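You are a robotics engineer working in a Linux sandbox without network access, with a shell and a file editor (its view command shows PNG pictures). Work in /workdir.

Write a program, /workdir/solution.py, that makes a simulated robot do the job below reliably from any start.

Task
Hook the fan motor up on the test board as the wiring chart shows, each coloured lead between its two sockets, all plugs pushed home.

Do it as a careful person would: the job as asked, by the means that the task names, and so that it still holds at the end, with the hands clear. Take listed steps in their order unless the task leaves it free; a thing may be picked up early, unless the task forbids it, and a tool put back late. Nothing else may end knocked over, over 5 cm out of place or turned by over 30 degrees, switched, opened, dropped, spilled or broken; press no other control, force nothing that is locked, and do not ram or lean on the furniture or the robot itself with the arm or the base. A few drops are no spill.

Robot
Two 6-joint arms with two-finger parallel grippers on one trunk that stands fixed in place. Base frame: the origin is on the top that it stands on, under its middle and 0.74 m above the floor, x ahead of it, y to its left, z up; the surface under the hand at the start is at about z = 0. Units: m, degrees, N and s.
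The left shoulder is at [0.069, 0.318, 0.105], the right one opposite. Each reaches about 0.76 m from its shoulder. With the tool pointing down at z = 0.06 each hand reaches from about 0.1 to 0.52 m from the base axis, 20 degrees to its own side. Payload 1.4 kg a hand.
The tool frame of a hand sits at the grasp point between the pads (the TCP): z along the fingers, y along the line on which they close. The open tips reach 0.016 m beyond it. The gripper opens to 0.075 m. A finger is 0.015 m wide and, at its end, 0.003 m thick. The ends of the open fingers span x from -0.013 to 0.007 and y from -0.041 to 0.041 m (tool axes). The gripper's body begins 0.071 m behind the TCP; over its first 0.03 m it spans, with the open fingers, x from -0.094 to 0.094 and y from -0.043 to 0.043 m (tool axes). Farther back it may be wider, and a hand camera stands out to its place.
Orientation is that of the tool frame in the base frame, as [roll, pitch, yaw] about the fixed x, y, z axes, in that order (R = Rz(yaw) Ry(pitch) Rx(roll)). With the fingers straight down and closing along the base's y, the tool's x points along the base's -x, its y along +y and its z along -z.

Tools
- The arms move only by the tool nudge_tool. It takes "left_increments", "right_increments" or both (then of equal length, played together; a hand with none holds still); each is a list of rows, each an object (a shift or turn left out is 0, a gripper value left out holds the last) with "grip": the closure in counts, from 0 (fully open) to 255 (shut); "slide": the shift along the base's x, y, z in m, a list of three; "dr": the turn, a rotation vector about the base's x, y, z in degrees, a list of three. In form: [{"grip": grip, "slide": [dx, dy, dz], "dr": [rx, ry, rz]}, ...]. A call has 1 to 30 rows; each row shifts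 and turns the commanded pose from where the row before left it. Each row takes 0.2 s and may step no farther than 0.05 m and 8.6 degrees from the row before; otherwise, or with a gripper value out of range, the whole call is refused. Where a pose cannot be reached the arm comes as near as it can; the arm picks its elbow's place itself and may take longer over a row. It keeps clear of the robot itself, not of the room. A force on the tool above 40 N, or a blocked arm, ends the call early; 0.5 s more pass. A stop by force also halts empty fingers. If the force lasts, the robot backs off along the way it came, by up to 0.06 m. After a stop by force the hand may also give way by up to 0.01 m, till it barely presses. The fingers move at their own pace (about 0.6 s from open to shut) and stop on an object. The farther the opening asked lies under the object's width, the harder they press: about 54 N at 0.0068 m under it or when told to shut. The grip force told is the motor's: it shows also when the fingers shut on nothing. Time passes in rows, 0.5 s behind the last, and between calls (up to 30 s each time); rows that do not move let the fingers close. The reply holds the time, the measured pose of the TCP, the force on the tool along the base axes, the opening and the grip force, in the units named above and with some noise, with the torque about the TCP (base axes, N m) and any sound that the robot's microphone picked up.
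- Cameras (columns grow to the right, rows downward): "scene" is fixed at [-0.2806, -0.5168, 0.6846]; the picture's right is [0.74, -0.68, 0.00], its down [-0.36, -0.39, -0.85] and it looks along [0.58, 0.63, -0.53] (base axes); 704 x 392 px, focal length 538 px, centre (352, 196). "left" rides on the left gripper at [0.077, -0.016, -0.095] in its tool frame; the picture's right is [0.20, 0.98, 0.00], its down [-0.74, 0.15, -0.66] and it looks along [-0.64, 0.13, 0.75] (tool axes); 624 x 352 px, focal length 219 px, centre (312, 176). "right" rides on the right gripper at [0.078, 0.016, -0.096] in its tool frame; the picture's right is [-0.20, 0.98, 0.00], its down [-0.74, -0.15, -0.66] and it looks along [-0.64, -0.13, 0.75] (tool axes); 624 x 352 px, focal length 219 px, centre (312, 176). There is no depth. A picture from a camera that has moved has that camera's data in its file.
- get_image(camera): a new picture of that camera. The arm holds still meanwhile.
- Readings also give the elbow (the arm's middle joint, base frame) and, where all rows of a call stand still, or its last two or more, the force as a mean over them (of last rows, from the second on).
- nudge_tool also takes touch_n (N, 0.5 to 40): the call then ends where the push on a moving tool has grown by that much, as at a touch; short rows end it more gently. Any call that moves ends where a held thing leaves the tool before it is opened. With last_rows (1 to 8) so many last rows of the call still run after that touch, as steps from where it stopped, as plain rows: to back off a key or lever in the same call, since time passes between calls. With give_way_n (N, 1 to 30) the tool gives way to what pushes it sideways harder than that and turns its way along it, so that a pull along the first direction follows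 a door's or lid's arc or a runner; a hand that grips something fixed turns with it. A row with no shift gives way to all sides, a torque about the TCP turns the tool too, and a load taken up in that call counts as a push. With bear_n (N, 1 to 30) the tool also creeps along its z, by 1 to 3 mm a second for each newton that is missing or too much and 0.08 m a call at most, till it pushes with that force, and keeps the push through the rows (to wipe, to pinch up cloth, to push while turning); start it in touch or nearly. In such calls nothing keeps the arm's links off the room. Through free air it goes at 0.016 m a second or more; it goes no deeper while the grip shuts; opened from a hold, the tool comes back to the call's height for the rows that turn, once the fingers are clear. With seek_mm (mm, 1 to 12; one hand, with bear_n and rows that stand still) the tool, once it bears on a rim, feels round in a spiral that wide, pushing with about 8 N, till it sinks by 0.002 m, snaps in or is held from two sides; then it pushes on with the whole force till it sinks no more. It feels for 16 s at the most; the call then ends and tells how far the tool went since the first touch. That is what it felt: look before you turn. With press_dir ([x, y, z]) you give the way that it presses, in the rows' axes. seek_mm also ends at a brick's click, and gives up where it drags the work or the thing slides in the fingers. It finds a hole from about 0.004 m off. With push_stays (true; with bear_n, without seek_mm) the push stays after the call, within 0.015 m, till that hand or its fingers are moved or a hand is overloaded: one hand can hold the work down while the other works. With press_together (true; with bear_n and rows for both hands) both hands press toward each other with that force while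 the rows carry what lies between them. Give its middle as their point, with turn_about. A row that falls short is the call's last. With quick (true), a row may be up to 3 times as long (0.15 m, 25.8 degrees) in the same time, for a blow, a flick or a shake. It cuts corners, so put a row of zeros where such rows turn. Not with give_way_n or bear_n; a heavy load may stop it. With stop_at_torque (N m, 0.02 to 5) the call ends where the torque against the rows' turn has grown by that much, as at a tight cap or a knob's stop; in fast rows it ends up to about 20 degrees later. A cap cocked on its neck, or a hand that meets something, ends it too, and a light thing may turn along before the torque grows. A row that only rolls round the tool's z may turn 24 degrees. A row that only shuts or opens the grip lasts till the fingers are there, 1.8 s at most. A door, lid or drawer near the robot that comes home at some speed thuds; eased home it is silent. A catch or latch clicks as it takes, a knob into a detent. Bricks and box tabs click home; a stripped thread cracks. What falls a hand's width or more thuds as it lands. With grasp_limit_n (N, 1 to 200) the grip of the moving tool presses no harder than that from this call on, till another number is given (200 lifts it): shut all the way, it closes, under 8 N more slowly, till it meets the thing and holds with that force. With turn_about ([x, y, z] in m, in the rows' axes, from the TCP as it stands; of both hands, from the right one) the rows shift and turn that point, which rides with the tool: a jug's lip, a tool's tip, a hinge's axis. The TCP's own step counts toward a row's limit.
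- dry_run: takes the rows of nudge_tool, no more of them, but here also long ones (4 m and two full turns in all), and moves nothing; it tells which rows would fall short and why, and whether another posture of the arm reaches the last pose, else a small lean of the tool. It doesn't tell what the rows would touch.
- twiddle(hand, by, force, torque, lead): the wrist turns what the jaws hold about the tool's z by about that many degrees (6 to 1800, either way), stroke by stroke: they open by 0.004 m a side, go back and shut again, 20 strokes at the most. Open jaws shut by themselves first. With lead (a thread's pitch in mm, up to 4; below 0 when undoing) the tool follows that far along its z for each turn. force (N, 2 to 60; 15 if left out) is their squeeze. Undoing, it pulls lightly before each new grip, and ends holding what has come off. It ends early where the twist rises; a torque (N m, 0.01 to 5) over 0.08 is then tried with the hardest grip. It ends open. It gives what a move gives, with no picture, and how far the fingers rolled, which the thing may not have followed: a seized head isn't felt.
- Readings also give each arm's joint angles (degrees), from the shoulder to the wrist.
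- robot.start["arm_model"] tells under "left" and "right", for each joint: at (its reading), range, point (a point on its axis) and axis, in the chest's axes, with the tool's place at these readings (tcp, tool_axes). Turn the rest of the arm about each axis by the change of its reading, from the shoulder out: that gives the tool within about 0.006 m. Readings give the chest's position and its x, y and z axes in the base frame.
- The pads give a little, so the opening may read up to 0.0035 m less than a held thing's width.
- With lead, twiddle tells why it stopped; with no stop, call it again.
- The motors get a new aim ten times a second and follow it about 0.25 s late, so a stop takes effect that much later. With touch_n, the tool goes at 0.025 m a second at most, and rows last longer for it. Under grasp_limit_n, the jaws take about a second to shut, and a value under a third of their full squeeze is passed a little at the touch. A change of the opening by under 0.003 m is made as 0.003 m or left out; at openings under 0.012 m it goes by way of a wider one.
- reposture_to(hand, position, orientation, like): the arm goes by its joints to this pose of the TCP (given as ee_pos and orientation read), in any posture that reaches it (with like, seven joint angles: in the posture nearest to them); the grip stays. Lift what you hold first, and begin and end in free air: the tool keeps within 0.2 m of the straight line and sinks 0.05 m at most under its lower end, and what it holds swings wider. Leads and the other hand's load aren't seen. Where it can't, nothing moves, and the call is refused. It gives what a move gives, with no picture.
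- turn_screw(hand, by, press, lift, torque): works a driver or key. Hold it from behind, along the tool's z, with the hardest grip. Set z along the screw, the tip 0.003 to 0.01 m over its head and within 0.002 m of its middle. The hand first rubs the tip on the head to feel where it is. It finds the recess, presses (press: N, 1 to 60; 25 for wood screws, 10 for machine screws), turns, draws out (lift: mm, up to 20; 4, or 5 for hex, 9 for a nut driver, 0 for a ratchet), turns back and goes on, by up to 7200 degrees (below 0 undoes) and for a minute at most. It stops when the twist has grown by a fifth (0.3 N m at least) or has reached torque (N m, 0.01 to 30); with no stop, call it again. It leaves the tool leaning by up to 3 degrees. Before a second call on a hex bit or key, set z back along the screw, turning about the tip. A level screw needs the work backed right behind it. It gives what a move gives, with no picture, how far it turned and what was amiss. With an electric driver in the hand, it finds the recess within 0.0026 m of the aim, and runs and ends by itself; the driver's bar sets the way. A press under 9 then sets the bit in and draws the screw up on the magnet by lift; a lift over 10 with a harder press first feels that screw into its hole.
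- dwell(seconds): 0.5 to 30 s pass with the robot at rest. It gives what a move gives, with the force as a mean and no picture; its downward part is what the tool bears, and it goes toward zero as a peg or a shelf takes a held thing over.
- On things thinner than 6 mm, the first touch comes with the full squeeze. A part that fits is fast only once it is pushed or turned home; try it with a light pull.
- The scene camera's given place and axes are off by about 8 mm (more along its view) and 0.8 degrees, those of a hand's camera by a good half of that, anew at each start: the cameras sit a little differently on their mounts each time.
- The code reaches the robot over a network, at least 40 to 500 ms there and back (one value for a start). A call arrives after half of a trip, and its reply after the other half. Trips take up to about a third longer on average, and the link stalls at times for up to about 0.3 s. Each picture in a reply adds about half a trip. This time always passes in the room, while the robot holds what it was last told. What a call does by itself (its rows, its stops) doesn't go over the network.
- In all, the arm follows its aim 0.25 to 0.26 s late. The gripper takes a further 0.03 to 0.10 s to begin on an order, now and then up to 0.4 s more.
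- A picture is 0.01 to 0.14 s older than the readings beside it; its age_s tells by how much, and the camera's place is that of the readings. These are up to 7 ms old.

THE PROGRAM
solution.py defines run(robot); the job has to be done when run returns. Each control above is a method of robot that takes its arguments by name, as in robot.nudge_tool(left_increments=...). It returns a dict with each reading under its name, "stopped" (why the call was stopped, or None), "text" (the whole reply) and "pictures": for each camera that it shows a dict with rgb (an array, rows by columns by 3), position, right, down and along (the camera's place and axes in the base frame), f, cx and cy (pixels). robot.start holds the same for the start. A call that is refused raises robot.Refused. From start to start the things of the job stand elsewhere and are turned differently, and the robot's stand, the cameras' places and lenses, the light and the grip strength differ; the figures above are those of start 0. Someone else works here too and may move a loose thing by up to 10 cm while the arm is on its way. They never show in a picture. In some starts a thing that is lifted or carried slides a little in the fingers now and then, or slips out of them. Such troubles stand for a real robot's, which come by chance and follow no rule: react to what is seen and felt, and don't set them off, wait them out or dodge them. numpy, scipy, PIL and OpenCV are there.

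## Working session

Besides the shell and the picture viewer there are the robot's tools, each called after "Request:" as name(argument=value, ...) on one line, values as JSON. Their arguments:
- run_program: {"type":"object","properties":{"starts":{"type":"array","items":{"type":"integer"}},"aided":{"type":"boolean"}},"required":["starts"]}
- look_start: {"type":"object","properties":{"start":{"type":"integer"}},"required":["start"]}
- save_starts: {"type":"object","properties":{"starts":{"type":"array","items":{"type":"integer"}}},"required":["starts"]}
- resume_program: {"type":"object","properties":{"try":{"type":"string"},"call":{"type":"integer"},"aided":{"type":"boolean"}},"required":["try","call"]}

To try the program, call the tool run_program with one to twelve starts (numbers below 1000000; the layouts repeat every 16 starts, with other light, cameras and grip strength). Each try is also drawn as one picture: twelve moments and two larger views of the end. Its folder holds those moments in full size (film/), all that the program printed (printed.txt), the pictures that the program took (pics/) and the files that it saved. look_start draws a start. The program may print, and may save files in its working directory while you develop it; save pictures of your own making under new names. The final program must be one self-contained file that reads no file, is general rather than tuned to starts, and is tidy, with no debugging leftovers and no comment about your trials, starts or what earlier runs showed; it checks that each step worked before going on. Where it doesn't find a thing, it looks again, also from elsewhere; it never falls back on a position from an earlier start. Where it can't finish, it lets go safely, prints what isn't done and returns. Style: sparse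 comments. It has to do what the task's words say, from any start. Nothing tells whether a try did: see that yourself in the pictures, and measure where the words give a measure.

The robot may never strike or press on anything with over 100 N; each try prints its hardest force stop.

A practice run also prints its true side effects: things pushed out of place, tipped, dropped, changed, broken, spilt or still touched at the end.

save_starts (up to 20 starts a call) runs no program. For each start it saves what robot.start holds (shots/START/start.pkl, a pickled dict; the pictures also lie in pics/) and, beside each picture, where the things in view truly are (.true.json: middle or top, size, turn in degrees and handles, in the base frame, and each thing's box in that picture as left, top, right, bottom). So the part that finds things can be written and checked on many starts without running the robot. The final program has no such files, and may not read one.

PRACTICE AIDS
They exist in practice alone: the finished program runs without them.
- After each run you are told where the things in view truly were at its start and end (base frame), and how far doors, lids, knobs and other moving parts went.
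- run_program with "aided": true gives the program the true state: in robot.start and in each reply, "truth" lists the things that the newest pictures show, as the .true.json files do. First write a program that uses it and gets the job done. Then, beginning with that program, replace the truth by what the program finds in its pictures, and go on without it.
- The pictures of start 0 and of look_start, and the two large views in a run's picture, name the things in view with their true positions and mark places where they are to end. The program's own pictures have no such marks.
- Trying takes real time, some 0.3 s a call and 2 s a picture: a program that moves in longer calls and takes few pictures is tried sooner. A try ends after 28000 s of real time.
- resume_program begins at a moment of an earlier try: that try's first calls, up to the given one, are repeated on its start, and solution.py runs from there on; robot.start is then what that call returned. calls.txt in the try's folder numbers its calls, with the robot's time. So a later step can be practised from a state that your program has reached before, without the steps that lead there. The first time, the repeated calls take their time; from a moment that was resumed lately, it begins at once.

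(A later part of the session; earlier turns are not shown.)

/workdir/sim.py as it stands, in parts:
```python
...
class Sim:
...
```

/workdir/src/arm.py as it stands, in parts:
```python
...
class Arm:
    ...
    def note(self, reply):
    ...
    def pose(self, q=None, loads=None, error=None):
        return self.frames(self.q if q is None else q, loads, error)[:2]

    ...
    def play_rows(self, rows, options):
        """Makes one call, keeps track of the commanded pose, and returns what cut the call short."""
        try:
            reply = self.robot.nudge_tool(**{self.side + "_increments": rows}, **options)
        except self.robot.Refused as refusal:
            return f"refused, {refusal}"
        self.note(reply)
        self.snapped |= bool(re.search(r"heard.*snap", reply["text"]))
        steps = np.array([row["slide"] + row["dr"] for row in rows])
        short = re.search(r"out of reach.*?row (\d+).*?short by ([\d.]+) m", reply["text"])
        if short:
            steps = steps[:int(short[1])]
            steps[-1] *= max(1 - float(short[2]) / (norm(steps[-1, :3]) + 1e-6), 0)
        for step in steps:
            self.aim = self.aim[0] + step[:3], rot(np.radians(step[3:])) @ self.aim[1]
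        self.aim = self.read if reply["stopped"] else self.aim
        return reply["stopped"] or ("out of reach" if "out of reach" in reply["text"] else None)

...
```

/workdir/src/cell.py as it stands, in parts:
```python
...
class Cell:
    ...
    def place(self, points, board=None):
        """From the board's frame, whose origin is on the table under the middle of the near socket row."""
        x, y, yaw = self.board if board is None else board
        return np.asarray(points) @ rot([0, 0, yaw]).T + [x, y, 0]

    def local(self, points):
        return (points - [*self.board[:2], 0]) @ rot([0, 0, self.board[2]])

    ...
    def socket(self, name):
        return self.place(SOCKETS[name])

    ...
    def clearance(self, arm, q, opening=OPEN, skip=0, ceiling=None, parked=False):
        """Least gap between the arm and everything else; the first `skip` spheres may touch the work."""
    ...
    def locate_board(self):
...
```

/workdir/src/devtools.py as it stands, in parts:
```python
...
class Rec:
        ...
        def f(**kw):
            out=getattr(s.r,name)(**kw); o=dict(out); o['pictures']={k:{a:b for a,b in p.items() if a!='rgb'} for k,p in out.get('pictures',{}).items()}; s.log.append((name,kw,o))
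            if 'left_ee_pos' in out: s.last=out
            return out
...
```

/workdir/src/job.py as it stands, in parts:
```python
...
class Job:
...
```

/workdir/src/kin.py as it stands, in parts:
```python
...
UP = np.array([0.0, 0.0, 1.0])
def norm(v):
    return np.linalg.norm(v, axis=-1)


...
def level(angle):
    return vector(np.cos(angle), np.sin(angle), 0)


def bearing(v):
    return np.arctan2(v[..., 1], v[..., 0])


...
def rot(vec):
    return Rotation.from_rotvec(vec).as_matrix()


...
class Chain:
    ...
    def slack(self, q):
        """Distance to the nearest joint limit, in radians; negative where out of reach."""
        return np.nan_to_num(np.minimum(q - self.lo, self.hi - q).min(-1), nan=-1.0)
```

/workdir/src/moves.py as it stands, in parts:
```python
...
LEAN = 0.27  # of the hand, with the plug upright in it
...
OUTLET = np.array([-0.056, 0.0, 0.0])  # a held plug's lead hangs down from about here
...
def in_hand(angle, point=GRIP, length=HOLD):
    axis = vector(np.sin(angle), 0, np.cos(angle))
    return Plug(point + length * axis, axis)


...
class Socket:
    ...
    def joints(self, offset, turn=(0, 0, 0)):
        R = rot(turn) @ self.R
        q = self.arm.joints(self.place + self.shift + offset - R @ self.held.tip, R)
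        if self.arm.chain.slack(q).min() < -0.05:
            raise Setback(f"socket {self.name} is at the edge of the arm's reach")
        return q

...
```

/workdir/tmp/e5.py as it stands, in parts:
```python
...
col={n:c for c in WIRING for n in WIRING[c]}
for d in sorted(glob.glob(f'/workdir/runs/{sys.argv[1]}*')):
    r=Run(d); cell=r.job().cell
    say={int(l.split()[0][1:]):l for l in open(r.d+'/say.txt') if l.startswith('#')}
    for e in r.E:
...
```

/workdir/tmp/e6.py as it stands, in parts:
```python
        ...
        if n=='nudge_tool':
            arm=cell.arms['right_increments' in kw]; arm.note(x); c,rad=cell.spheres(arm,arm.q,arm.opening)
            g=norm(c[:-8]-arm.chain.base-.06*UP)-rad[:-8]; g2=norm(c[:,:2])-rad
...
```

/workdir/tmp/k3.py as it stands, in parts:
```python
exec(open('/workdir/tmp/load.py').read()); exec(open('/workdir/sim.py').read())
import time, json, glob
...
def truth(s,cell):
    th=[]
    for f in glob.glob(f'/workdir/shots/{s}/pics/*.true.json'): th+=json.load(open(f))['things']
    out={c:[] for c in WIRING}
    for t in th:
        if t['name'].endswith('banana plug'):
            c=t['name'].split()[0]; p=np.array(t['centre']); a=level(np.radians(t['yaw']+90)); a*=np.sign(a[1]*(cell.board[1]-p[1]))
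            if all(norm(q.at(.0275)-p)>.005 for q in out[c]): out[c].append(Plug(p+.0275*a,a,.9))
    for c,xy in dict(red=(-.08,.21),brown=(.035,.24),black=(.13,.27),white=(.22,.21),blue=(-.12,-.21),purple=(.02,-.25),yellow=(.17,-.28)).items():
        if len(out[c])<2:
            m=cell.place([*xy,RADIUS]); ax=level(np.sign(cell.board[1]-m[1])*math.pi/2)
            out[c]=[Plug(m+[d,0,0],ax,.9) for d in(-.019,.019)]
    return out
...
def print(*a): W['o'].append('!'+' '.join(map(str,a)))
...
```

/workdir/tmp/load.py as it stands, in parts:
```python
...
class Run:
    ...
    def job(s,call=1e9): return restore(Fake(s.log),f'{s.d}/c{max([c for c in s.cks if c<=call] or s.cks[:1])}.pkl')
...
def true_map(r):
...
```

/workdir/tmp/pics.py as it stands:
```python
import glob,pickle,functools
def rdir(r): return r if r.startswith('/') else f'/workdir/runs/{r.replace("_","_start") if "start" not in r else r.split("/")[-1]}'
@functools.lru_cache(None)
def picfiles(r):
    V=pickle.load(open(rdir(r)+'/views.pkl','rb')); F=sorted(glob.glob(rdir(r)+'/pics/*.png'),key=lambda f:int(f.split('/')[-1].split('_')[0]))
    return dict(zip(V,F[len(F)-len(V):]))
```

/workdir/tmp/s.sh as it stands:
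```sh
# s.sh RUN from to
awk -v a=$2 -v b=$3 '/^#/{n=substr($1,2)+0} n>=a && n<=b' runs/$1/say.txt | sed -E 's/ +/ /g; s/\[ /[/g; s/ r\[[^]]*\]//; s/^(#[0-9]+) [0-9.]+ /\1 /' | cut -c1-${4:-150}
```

```bash
cd /workdir && cat > tmp/e9.py <<'E'
exec(open('/workdir/tmp/load.py').read())
def ax(t): return '%4.0f/%3.0f'%(t['yaw'],min(t['tilt'],180-t['tilt']))
for d in sorted(glob.glob(f'/workdir/runs/{sys.argv[1]}*')):
    r=Run(d); cell=r.job().cell; tm=true_map(r)
    say={int(l.split()[0][1:]):l for l in open(r.d+'/say.txt') if l.startswith('#')}
    for i,e in enumerate(r.E):
        if e['kind']=='note' and e['text'].startswith('lay'):
            s=cell.socket(e['name']); aim=cell.place(np.r_[np.array(re.findall(r'-?\d+',e['text']),int)/1000,0]); M=rot(bearing(aim-s)*UP); f=lambda p:np.round((p-s*[1,1,0])@M*100).astype(int)
            line=f"{d[-3:]} {e['call']} {e['name']} aim {f(aim)[0]}"
            for k in (e['call']-1,e['call'],e['call']+1,e['call']+6):
                n,kw,x=r.log[k]; arm=cell.arms['right_increments' in kw]
                if n!='nudge_tool': continue
                arm.note(x); p,R=arm.pose()
                m=sorted((t for t in x.get('truth',[]) if t['name']==e['colour']+' banana plug'),key=lambda t:-norm(tm(t['centre'])-p))
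                line+=f" | h{f(p)} o{np.round(-R[:,0]@M,1)} "+(f"m{f(tm(m[0]['centre']))}" if m and norm(tm(m[0]['centre'])-p)>.05 else '?')
            print(re.sub(r'\[ ','[',re.sub(' +',' ',line)).replace('0.','.'))
E
python3 tmp/e9.py 029
```

```text
128 53 N aim 21 | h[19 3 25] o[.2 -.7 .6] m[18 -3 2] | h[15 2 23] o[.7 -.5 .5] m[17 -4 2] | h[0 1 10] o[.3 -.9 .4] m[17 -4 2] | h[-1 1 7] o[.3 -.9 .4] m[17 -4 2]
128 116 1 aim 21 | h[20 5 30] o[.7 -.4 .6] m[24 4 2] | h[13 1 23] o[1. .1 .3] m[25 5 1] | h[-1 -1 10] o[.3 .8 .5] m[24 5 1] | h[0 -1 8] o[.3 .8 .5] m[24 5 1]
128 189 2 aim 23 | h[21 4 31] o[.8 -.2 .5] m[17 5 2] | h[16 1 21] o[.8 .2 .5] m[18 4 1] | h[-1 -1 10] o[.2 .8 .5] m[18 4 1] | h[0 -1 7] o[.3 .9 .5] m[18 4 1]
131 59 N aim 23 | h[20 -6 24] o[.2 .9 .4] m[8 -6 8] | h[19 -5 22] o[.2 .8 .5] m[7 -5 7] | h[1 1 11] o[.3 -.8 .4] m[0 13 7] | h[0 1 7] o[.3 -.8 .4] m[-1 12 3]
131 94 N aim 21 | h[-6 2 46] o[1. -.2 .2] m[-6 4 14] | h[14 4 23] o[.7 -.5 .5] m[14 5 1] | h[-1 0 10] o[.3 .9 .3] m[14 5 1] | h[0 0 8] o[.3 .9 .3] m[14 5 1]
131 177 1 aim 19 | h[11 1 22] o[.8 -.4 .4] m[10 -2 1] | h[11 1 22] o[.8 -.4 .4] m[10 -2 1] | h[1 1 10] o[.3 -.8 .5] m[10 -2 1] | h[0 1 7] o[.3 -.8 .5] m[11 -5 1]
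131 239 2 aim 21 | h[15 -5 27] o[.7 .7 .2] m[3 -3 12] | h[14 -4 24] o[.7 .7 .2] m[3 -3 12] | h[1 1 10] o[.3 -.8 .5] m[0 13 3] | h[0 1 8] o[.3 -.8 .5] m[-1 16 3]
131 310 2 aim 21 | h[17 -3 29] o[.9 .2 .4] m[7 -12 6] | h[12 -1 23] o[1. . .2] m[7 -12 6] | h[1 1 11] o[.4 -.9 .3] m[7 -12 6] | h[0 1 7] o[.4 -.9 .3] m[7 -12 6]
132 56 N aim 23 | h[21 -5 24] o[.4 .8 .5] m[24 -9 2] | h[18 -5 21] o[.4 .7 .5] m[24 -8 1] | h[0 1 10] o[.8 -.4 .4] m[23 -8 1] | h[-1 1 7] o[.8 -.4 .4] m[23 -8 1]
132 112 1 aim 17 | h[15 -3 35] o[-.2 .8 .5] m[5 4 7] | h[14 -5 22] o[-.1 .9 .5] m[6 3 5] | h[-1 0 11] o[.4 .8 .5] m[4 4 5] | h[0 -1 8] o[.4 .8 .4] m[4 3 5]
132 175 1 aim 19 | h[15 1 32] o[.6 -.5 .6] m[11 -2 3] | h[12 2 22] o[.7 -.5 .4] m[12 -2 1] | h[0 1 11] o[.4 -.9 .3] m[13 -1 1] | h[0 1 9] o[.4 -.9 .3] m[13 -1 1]
132 265 2 aim 19 | h[16 0 30] o[.6 -.2 .8] m[15 -3 3] | h[12 2 23] o[.7 -.6 .4] m[12 -4 1] | h[0 1 11] o[.4 -.8 .4] m[12 -4 1] | h[0 1 7] o[.3 -.9 .4] m[12 -3 1]
136 94 N aim 23 | h[26 -2 33] o[.8 -.4 .5] m[26 3 2] | h[20 -4 30] o[-.1 -.7 .7] m[24 3 1] | h[0 -1 11] o[-.9 -.5 .1] m[22 3 1] | h[0 0 7] o[-.9 -.4 .1] m[21 3 1]
136 150 1 aim 19 | h[13 0 26] o[.8 .2 .5] m[13 6 2] | h[12 -1 22] o[.8 .4 .5] m[12 6 1] | h[-1 0 11] o[.3 .8 .5] m[12 5 1] | h[0 -1 7] o[.3 .8 .5] m[12 4 1]
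136 251 2 aim 23 | h[19 -6 24] o[.2 .9 .4] m[20 0 1] | h[19 -6 23] o[.2 .9 .4] m[20 0 1] | h[1 1 11] o[.3 -.8 .4] m[19 1 1] | h[0 1 7] o[.3 -.8 .4] m[19 1 1]
```

```bash
cd /workdir && cat > tmp/e10.py <<'E'
exec(open('/workdir/tmp/load.py').read())
r=Run(sys.argv[1]); cell=r.job().cell; tm=true_map(r); f=lambda p:' '.join(map(str,np.round(cell.local(p)*100).astype(int)))
for end in map(int,sys.argv[2:]):
    e=[e for e in r.E if e['kind']=='hoist' and e['call']<end][-1]; print('spot',f(e['spot']))
    for k in range(e['call'],end+1):
        n,kw,x=r.log[k]
        if n!='nudge_tool': continue
        arm=cell.arms['right_increments' in kw]; arm.note(x); p,R=arm.pose()
        m=sorted((t for t in x.get('truth',[]) if t['name']==e['colour']+' banana plug'),key=lambda t:-norm(tm(t['centre'])-p))
        rows=np.cumsum([row['slide'] for row in kw[arm.side+'_increments']],0); rows+=p-rows[-1]
        print(' ',k,', '.join(f(a) for a in rows[::-5][::-1]),'z',R[:,2].round(1),'o',-R[:,0].round(1),'mate',f(tm(m[0]['centre'])) if m else '?')
E
python3 tmp/e10.py 029_131 59 239 310; python3 tmp/e10.py 029_132 112
```

```text
spot -19 29 1
  54 -2 -18 8 z [-0.  -0.3 -1. ] o [-0.  -1.   0.3] mate -7 -25 1
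  55 0 -18 20, 9 -19 23, 14 -19 31, 12 -19 41, 4 -19 47, -1 -20 49 z [ 0.4 -0.7  0.5] o [-0.7 -0.7 -0.3] mate -1 -24 13
  56 -1 -20 49 z [ 0.4 -0.7  0.5] o [-0.7 -0.7 -0.3] mate -3 -25 13
  57 2 -17 48, 5 -9 48, 7 0 47, 6 8 46, 2 15 45, -3 22 43 z [0.1 0.8 0.6] o [-0.9 -0.2  0.4] mate 2 8 20
  58 -8 28 41, -13 32 39, -17 35 35, -15 35 32, -14 34 28, -13 32 24 z [-0.7  0.7 -0.1] o [-0.7 -0.6  0.4] mate -3 25 8
  59 -13 31 22 z [-0.7  0.7 -0.1] o [-0.7 -0.6  0.5] mate -2 23 7
spot -17 10 1
  234 4 -15 8 z [ 0.3 -0.  -1. ] o [1.  0.  0.3] mate 20 -27 1
  235 5 -15 18, 9 -16 22, 12 -17 29, 13 -18 38, 12 -18 44, 12 -18 44 z [ 0.9 -0.4 -0.1] o [-0.3 -0.8  0.5] mate 7 -23 12
  236 12 -18 44 z [ 0.9 -0.4 -0.1] o [-0.3 -0.8  0.5] mate 9 -24 12
  237 14 -16 45, 14 -10 45, 13 -5 45, 10 -1 45, 6 2 44, 1 4 44 z [0.4 0.6 0.7] o [-0.8 -0.2  0.6] mate 5 -5 16
  238 -5 6 42, -8 10 39, -13 12 36, -13 13 33, -11 12 30, -9 11 27 z [-0.2  1.  -0.1] o [-1.  -0.2  0.2] mate -1 3 12
  239 -9 10 25, -9 9 24 z [-0.2  1.  -0.2] o [-1.  -0.1  0.2] mate -1 3 12
spot -19 7 1
  304 -1 -2 11 z [ 0.2 -0.1 -1. ] o [ 0.9 -0.4  0.3] mate 4 -21 1
  305 2 0 21, 4 2 26, 4 4 34, 2 4 41, 0 2 46, 0 2 46 z [ 1.  -0.2 -0.1] o [-0.2 -0.9  0.3] mate 1 -3 14
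  306 0 2 46 z [ 1.  -0.2 -0.1] o [-0.2 -0.9  0.3] mate 1 -2 14
  307 2 4 44, 4 7 43, 5 8 44, 5 8 44, 4 8 45, 2 7 45 z [0.7 0.5 0.6] o [-0.2 -0.7  0.7] mate 6 5 16
  308 -1 5 44, -4 4 42, -3 5 41, -1 7 40, 0 9 39, 0 11 38 z [0.3 0.9 0.2] o [-0.7  0.1  0.7] mate 2 6 11
  309 -2 12 38, -5 12 36, -7 12 35, -11 11 33, -15 10 32, -14 8 29 z [-0.2  0.7 -0.7] o [-0.9  0.2  0.4] mate -1 12 6
  310 -12 6 25, -11 4 23 z [ 0.   0.5 -0.9] o [-0.9  0.4  0.2] mate -1 12 6
spot -15 -5 1
  109 4 15 8 z [ 0.3 -0.  -1. ] o [ 1.  -0.   0.3] mate 30 24 1
  110 4 15 19, 10 14 28, 13 16 39, 13 18 45, 13 18 45 z [ 0.8 -0.6 -0.3] o [0.6 0.6 0.5] mate 16 24 14
  111 12 15 44, 6 8 44, -1 4 43, -8 2 43, -11 0 39, -15 -2 35 z [-0.7 -0.7 -0.2] o [ 0.5 -0.7  0.5] mate -3 -4 7
  112 -18 -3 30, -16 -1 25, -15 1 22 z [-0.6 -0.6 -0.5] o [ 0.4 -0.8  0.5] mate -4 -4 5
```

```bash
cd /workdir && sh tmp/s.sh 029_start131 244 274 170 | grep -v "travel"; cat sh.py | head -20; cat tmp/pics.py
```

```text
#244 r seat/shove n2 p[-2 -23 79] e[13.4 7.4 19.6] F[2.6 -3.2 16.6] op 0.0118 tip[-0.2 -0. -5.5] 
#245 r seat/shove n2 p[-4 -23 78] e[23.4 13.2 28.4] F[0.4 -2.8 21.4] op 0.0118 tip[-1.7 -0.7 -6.6] 
#246 r seat/shove n11 p[-4 -29 68] e[0. 0. 0.] F[1.9 0.2 2.7] op 0.0118 tip[-0.6 -4.1 -16.5] ['heard: snap', 'stops so far: 1, the hardest at 40 N', 'stopped in row 10 (r
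SETBACK seat the right arm stopped: stopped in row 10 (right hand): the force on the tool passed its limit at 40 N (the readings are from after the stop); the commanded p
PRINT the right arm stopped: stopped in row 10 (right hand): the force on the tool passed its limit at 40 N (the readings are from after the stop); the commanded pose is 
#247 r let_go/release/release n1 p[-4 -27 68] e[-0.1 1.3 -0.2] F[-3.8 -2.4 1.9] op 0.0118 tip[-0.7 -2.7 -16.7] ['stops so far: 1, the hardest at 40 N']
#248 r let_go/release/release n0 p[-4 -28 68] e[-0.5 0.7 0.1] F[-0.3 -0.2 -0.8] op 0.0258 tip[-1.1 -3.4 -16.4] ['stops so far: 1, the hardest at 40 N']
#249 look r plug_in/let_go/release
#252 r connect/plug_in/let_go n3 p[-7 -51 108] e[3.8 3.4 -1.5] F[-0.8 2.7 -4.1] op 0.0258 ['stops so far: 1, the hardest at 40 N']
===== yellow ['MID'] cpu 39
#258 look l search/look
 known yellow []
#261 look l search/look
 known yellow []
#264 look r search/look
 known yellow ['[-56 -111 27] yaw -155 pitch 0 s0.37']
#267 look r search/look
 known yellow ['[34 -207 10] yaw 12 pitch -1 s0.95', '[-56 -111 27] yaw -155 pitch 0 s0.37']
 plan [34 -207 10] yaw 12 pitch -1 s0.95 -> right cost 4.53 phi -51 open 0.035 to MID
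#270 look r fetch/look
 known yellow ['[33 -207 10] yaw 12 pitch -1 s0.91', '[-52 -77 19] yaw -115 pitch 1 s0.40', '[-10 -20 51] yaw 60 pitch -1 s0.40']
 plan [33 -207 10] yaw 12 pitch -1 s0.91 -> right cost 4.46 phi -45 open 0.035 to MID
#271 r fetch/take n12 p[23 -208 30] e[-1.7 1.5 -2.3] F[-0.1 -1.2 3.1] op 0.035 ['stops so far: 1, the hardest at 40 N']
#272 r fetch/take n4 p[24 -208 22] e[3.2 -0.2 12.6] F[-7.7 -0.9 13.8] op 0.035 ['stops so far: 1, the hardest at 40 N']
#273 r take/shut n0 p[29 -210 26] e[8.6 -2.2 16. ] F[-4.7 -2.1 12. ] op 0.0 ['stops so far: 1, the hardest at 40 N']
#274 r take/shut n0 p[31 -217 23] e[10.7 -8.8 13.3] F[-4.9 -3.2 10.4] op 0.035 ['stops so far: 1, the hardest at 40 N']
SETBACK take the fingers did not shut on a plug
PRINT the fingers did not shut on a plug
===== yellow ['MID'] cpu 41
# usage: sh.py run cols scale [crop x0,y0,x1,y1|-] calls... (run/call allowed) -> tmp/a.png
import sys, glob, cv2, numpy as np
exec(open('/workdir/tmp/pics.py').read())
a=sys.argv[1:]; run,cols,sc,crop=a[0],int(a[1]),float(a[2]),a[3]; ims=[]
for k in a[4:]:
    r,k=k.split('/') if '/' in k else (run,k)
    f=picfiles(r)[int(k)]; im=cv2.resize(cv2.imread(f),(624,352))
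    if crop!='-':
        x0,y0,x1,y1=map(int,crop.split(','))
        if 'right' in f: x0,x1=624-x1,624-x0
        im=im[y0:y1,x0:x1]
    im=(255*(im/255)**0.8).astype(np.uint8)
    im=cv2.resize(im,None,fx=sc,fy=sc,interpolation=cv2.INTER_CUBIC if sc>1 else cv2.INTER_AREA).copy()
    cv2.putText(im,f'{r}/{k}',(4,14),0,0.45,(0,255,0),1); ims.append(im)
while len(ims)%cols: ims.append(ims[0]*0)
cv2.imwrite('/workdir/tmp/a.png',np.vstack([np.hstack(ims[i:i+cols]) for i in range(0,len(ims),cols)]))
import glob,pickle,functools
def rdir(r): return r if r.startswith('/') else f'/workdir/runs/{r.replace("_","_start") if "start" not in r else r.split("/")[-1]}'
@functools.lru_cache(None)
def picfiles(r):
    V=pickle.load(open(rdir(r)+'/views.pkl','rb')); F=sorted(glob.glob(rdir(r)+'/pics/*.png'),key=lambda f:int(f.split('/')[-1].split('_')[0]))
    return dict(zip(V,F[len(F)-len(V):]))
```

```bash
cd /workdir && python3 sh.py 029_131 2 1 - 267 270 264 249 && python3 - <<'E'
import pickle,numpy as np
L=pickle.load(open('/workdir/runs/029_start131/log.pkl','rb'))
for k in (240,246,252,264,267,270): print(k,[(np.round(t['centre'],3).tolist(),t['tilt']) for t in L[k][2].get('truth',[]) if t['name'].startswith('yellow b')])
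E
```

```text
240 [([0.288, -0.186, 0.09], 11), ([0.216, -0.298, 0.03], 7)]
246 [([0.297, -0.192, 0.057], 1), ([0.209, -0.331, 0.023], 37)]
252 [([0.297, -0.192, 0.057], 1), ([0.212, -0.333, 0.035], 7)]
264 [([0.297, -0.192, 0.057], 1), ([0.338, -0.379, 0.007], 90)]
267 [([0.297, -0.192, 0.057], 1), ([0.338, -0.379, 0.007], 90)]
270 [([0.297, -0.192, 0.057], 1), ([0.338, -0.379, 0.007], 90)]
```

View /workdir/tmp/a.png

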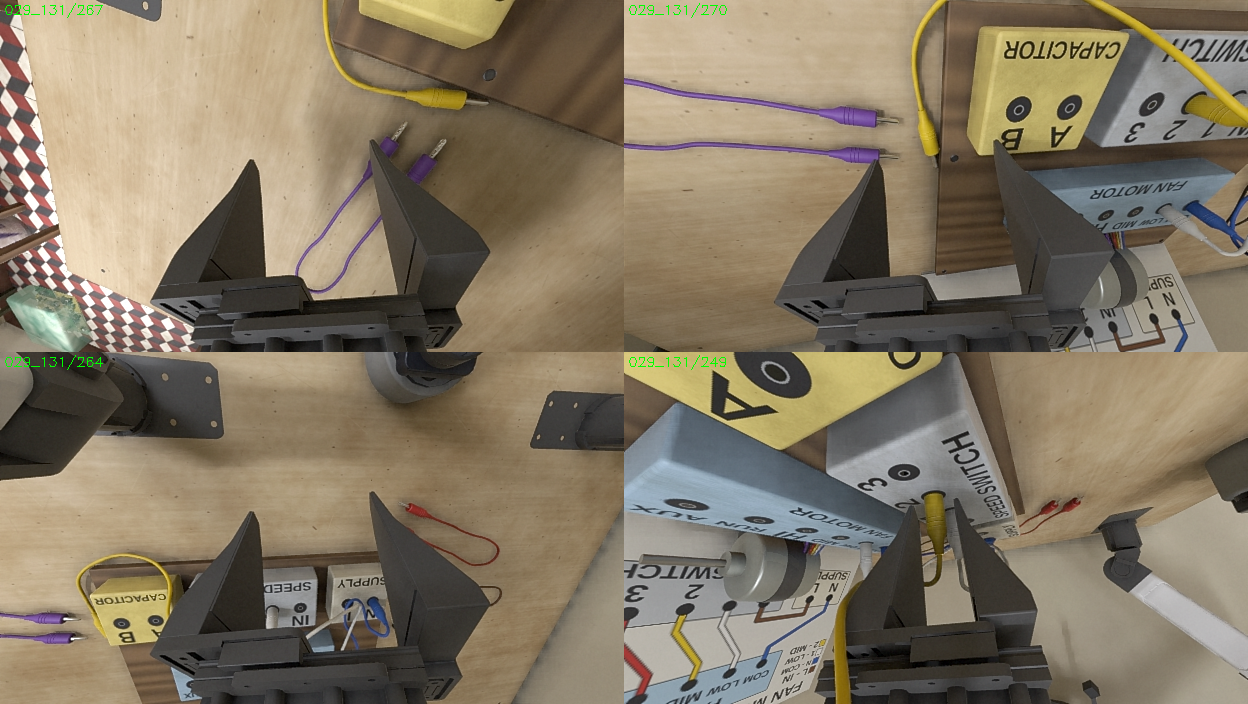

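```bash
cd /workdir; cat > tmp/e11.py <<'E'
exec(open('/workdir/tmp/load.py').read()); exec(open('/workdir/sim.py').read())
sim=Sim(4); job=Job(sim); cell=job.cell; cell.locate_board(); arm=cell.arms[1]; arm.held=in_hand(LEAN)
R=Rotation.random(60000,random_state=0).as_matrix()
for lim in (0,.3):
  print('oz<',lim,' best g_z (fingers down=1)')
  for z in (.33,.36,.39,.42,.45,.47):
    o=[]
    for r in np.arange(.12,.56,.04):
        p=arm.chain.base+r*level(.6)+z*UP-(R@OUTLET)*[1,1,0]; q=arm.joints(p,R); ok=np.flatnonzero((arm.chain.slack(q)>.08)&(-R[:,2,0]<lim)); ok=ok[np.argsort(R[ok,2,2])[:300]]
        ok=ok[cell.clearance(arm,q[ok],.012,parked=True)>.015] if len(ok) else ok
        o.append('%5.2f'%(-R[ok[0],2,2]) if len(ok) else '    -')
    print(z,' '.join(o))
E
python3 tmp/e11.py
```

```text
oz< 0  best g_z (fingers down=1)
0.33     -     -  0.77  0.81  0.83  0.85  0.85  0.83  0.82  0.78  0.73  0.64
0.36     -     -  0.58  0.73  0.78  0.79  0.79  0.78  0.76  0.73  0.64  0.56
0.39     -     -  0.21  0.70  0.73  0.73  0.73  0.73  0.70  0.64  0.57  0.50
0.42     -     -  0.15  0.63  0.67  0.68  0.68  0.64  0.62  0.56  0.50  0.41
0.45     -     -  0.15  0.56  0.59  0.60  0.60  0.59  0.55  0.48  0.41  0.32
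0.47     -     - -0.03  0.51  0.54  0.56  0.56  0.54  0.48  0.43  0.34  0.26
oz< 0.3  best g_z (fingers down=1)
0.33     -     -  0.77  0.81  0.83  0.85  0.85  0.83  0.82  0.78  0.73  0.64
0.36     -     -  0.58  0.73  0.78  0.79  0.79  0.78  0.76  0.73  0.64  0.56
0.39     -     -     -  0.70  0.73  0.73  0.73  0.73  0.70  0.64  0.57  0.50
0.42     -     -     -  0.63  0.67  0.68  0.68  0.64  0.62  0.56  0.50  0.41
0.45     -     -  0.15  0.56  0.59  0.60  0.60  0.59  0.55  0.48  0.41  0.32
0.47     -     -     -  0.51  0.54  0.56  0.56  0.54  0.48  0.43  0.34  0.26
```

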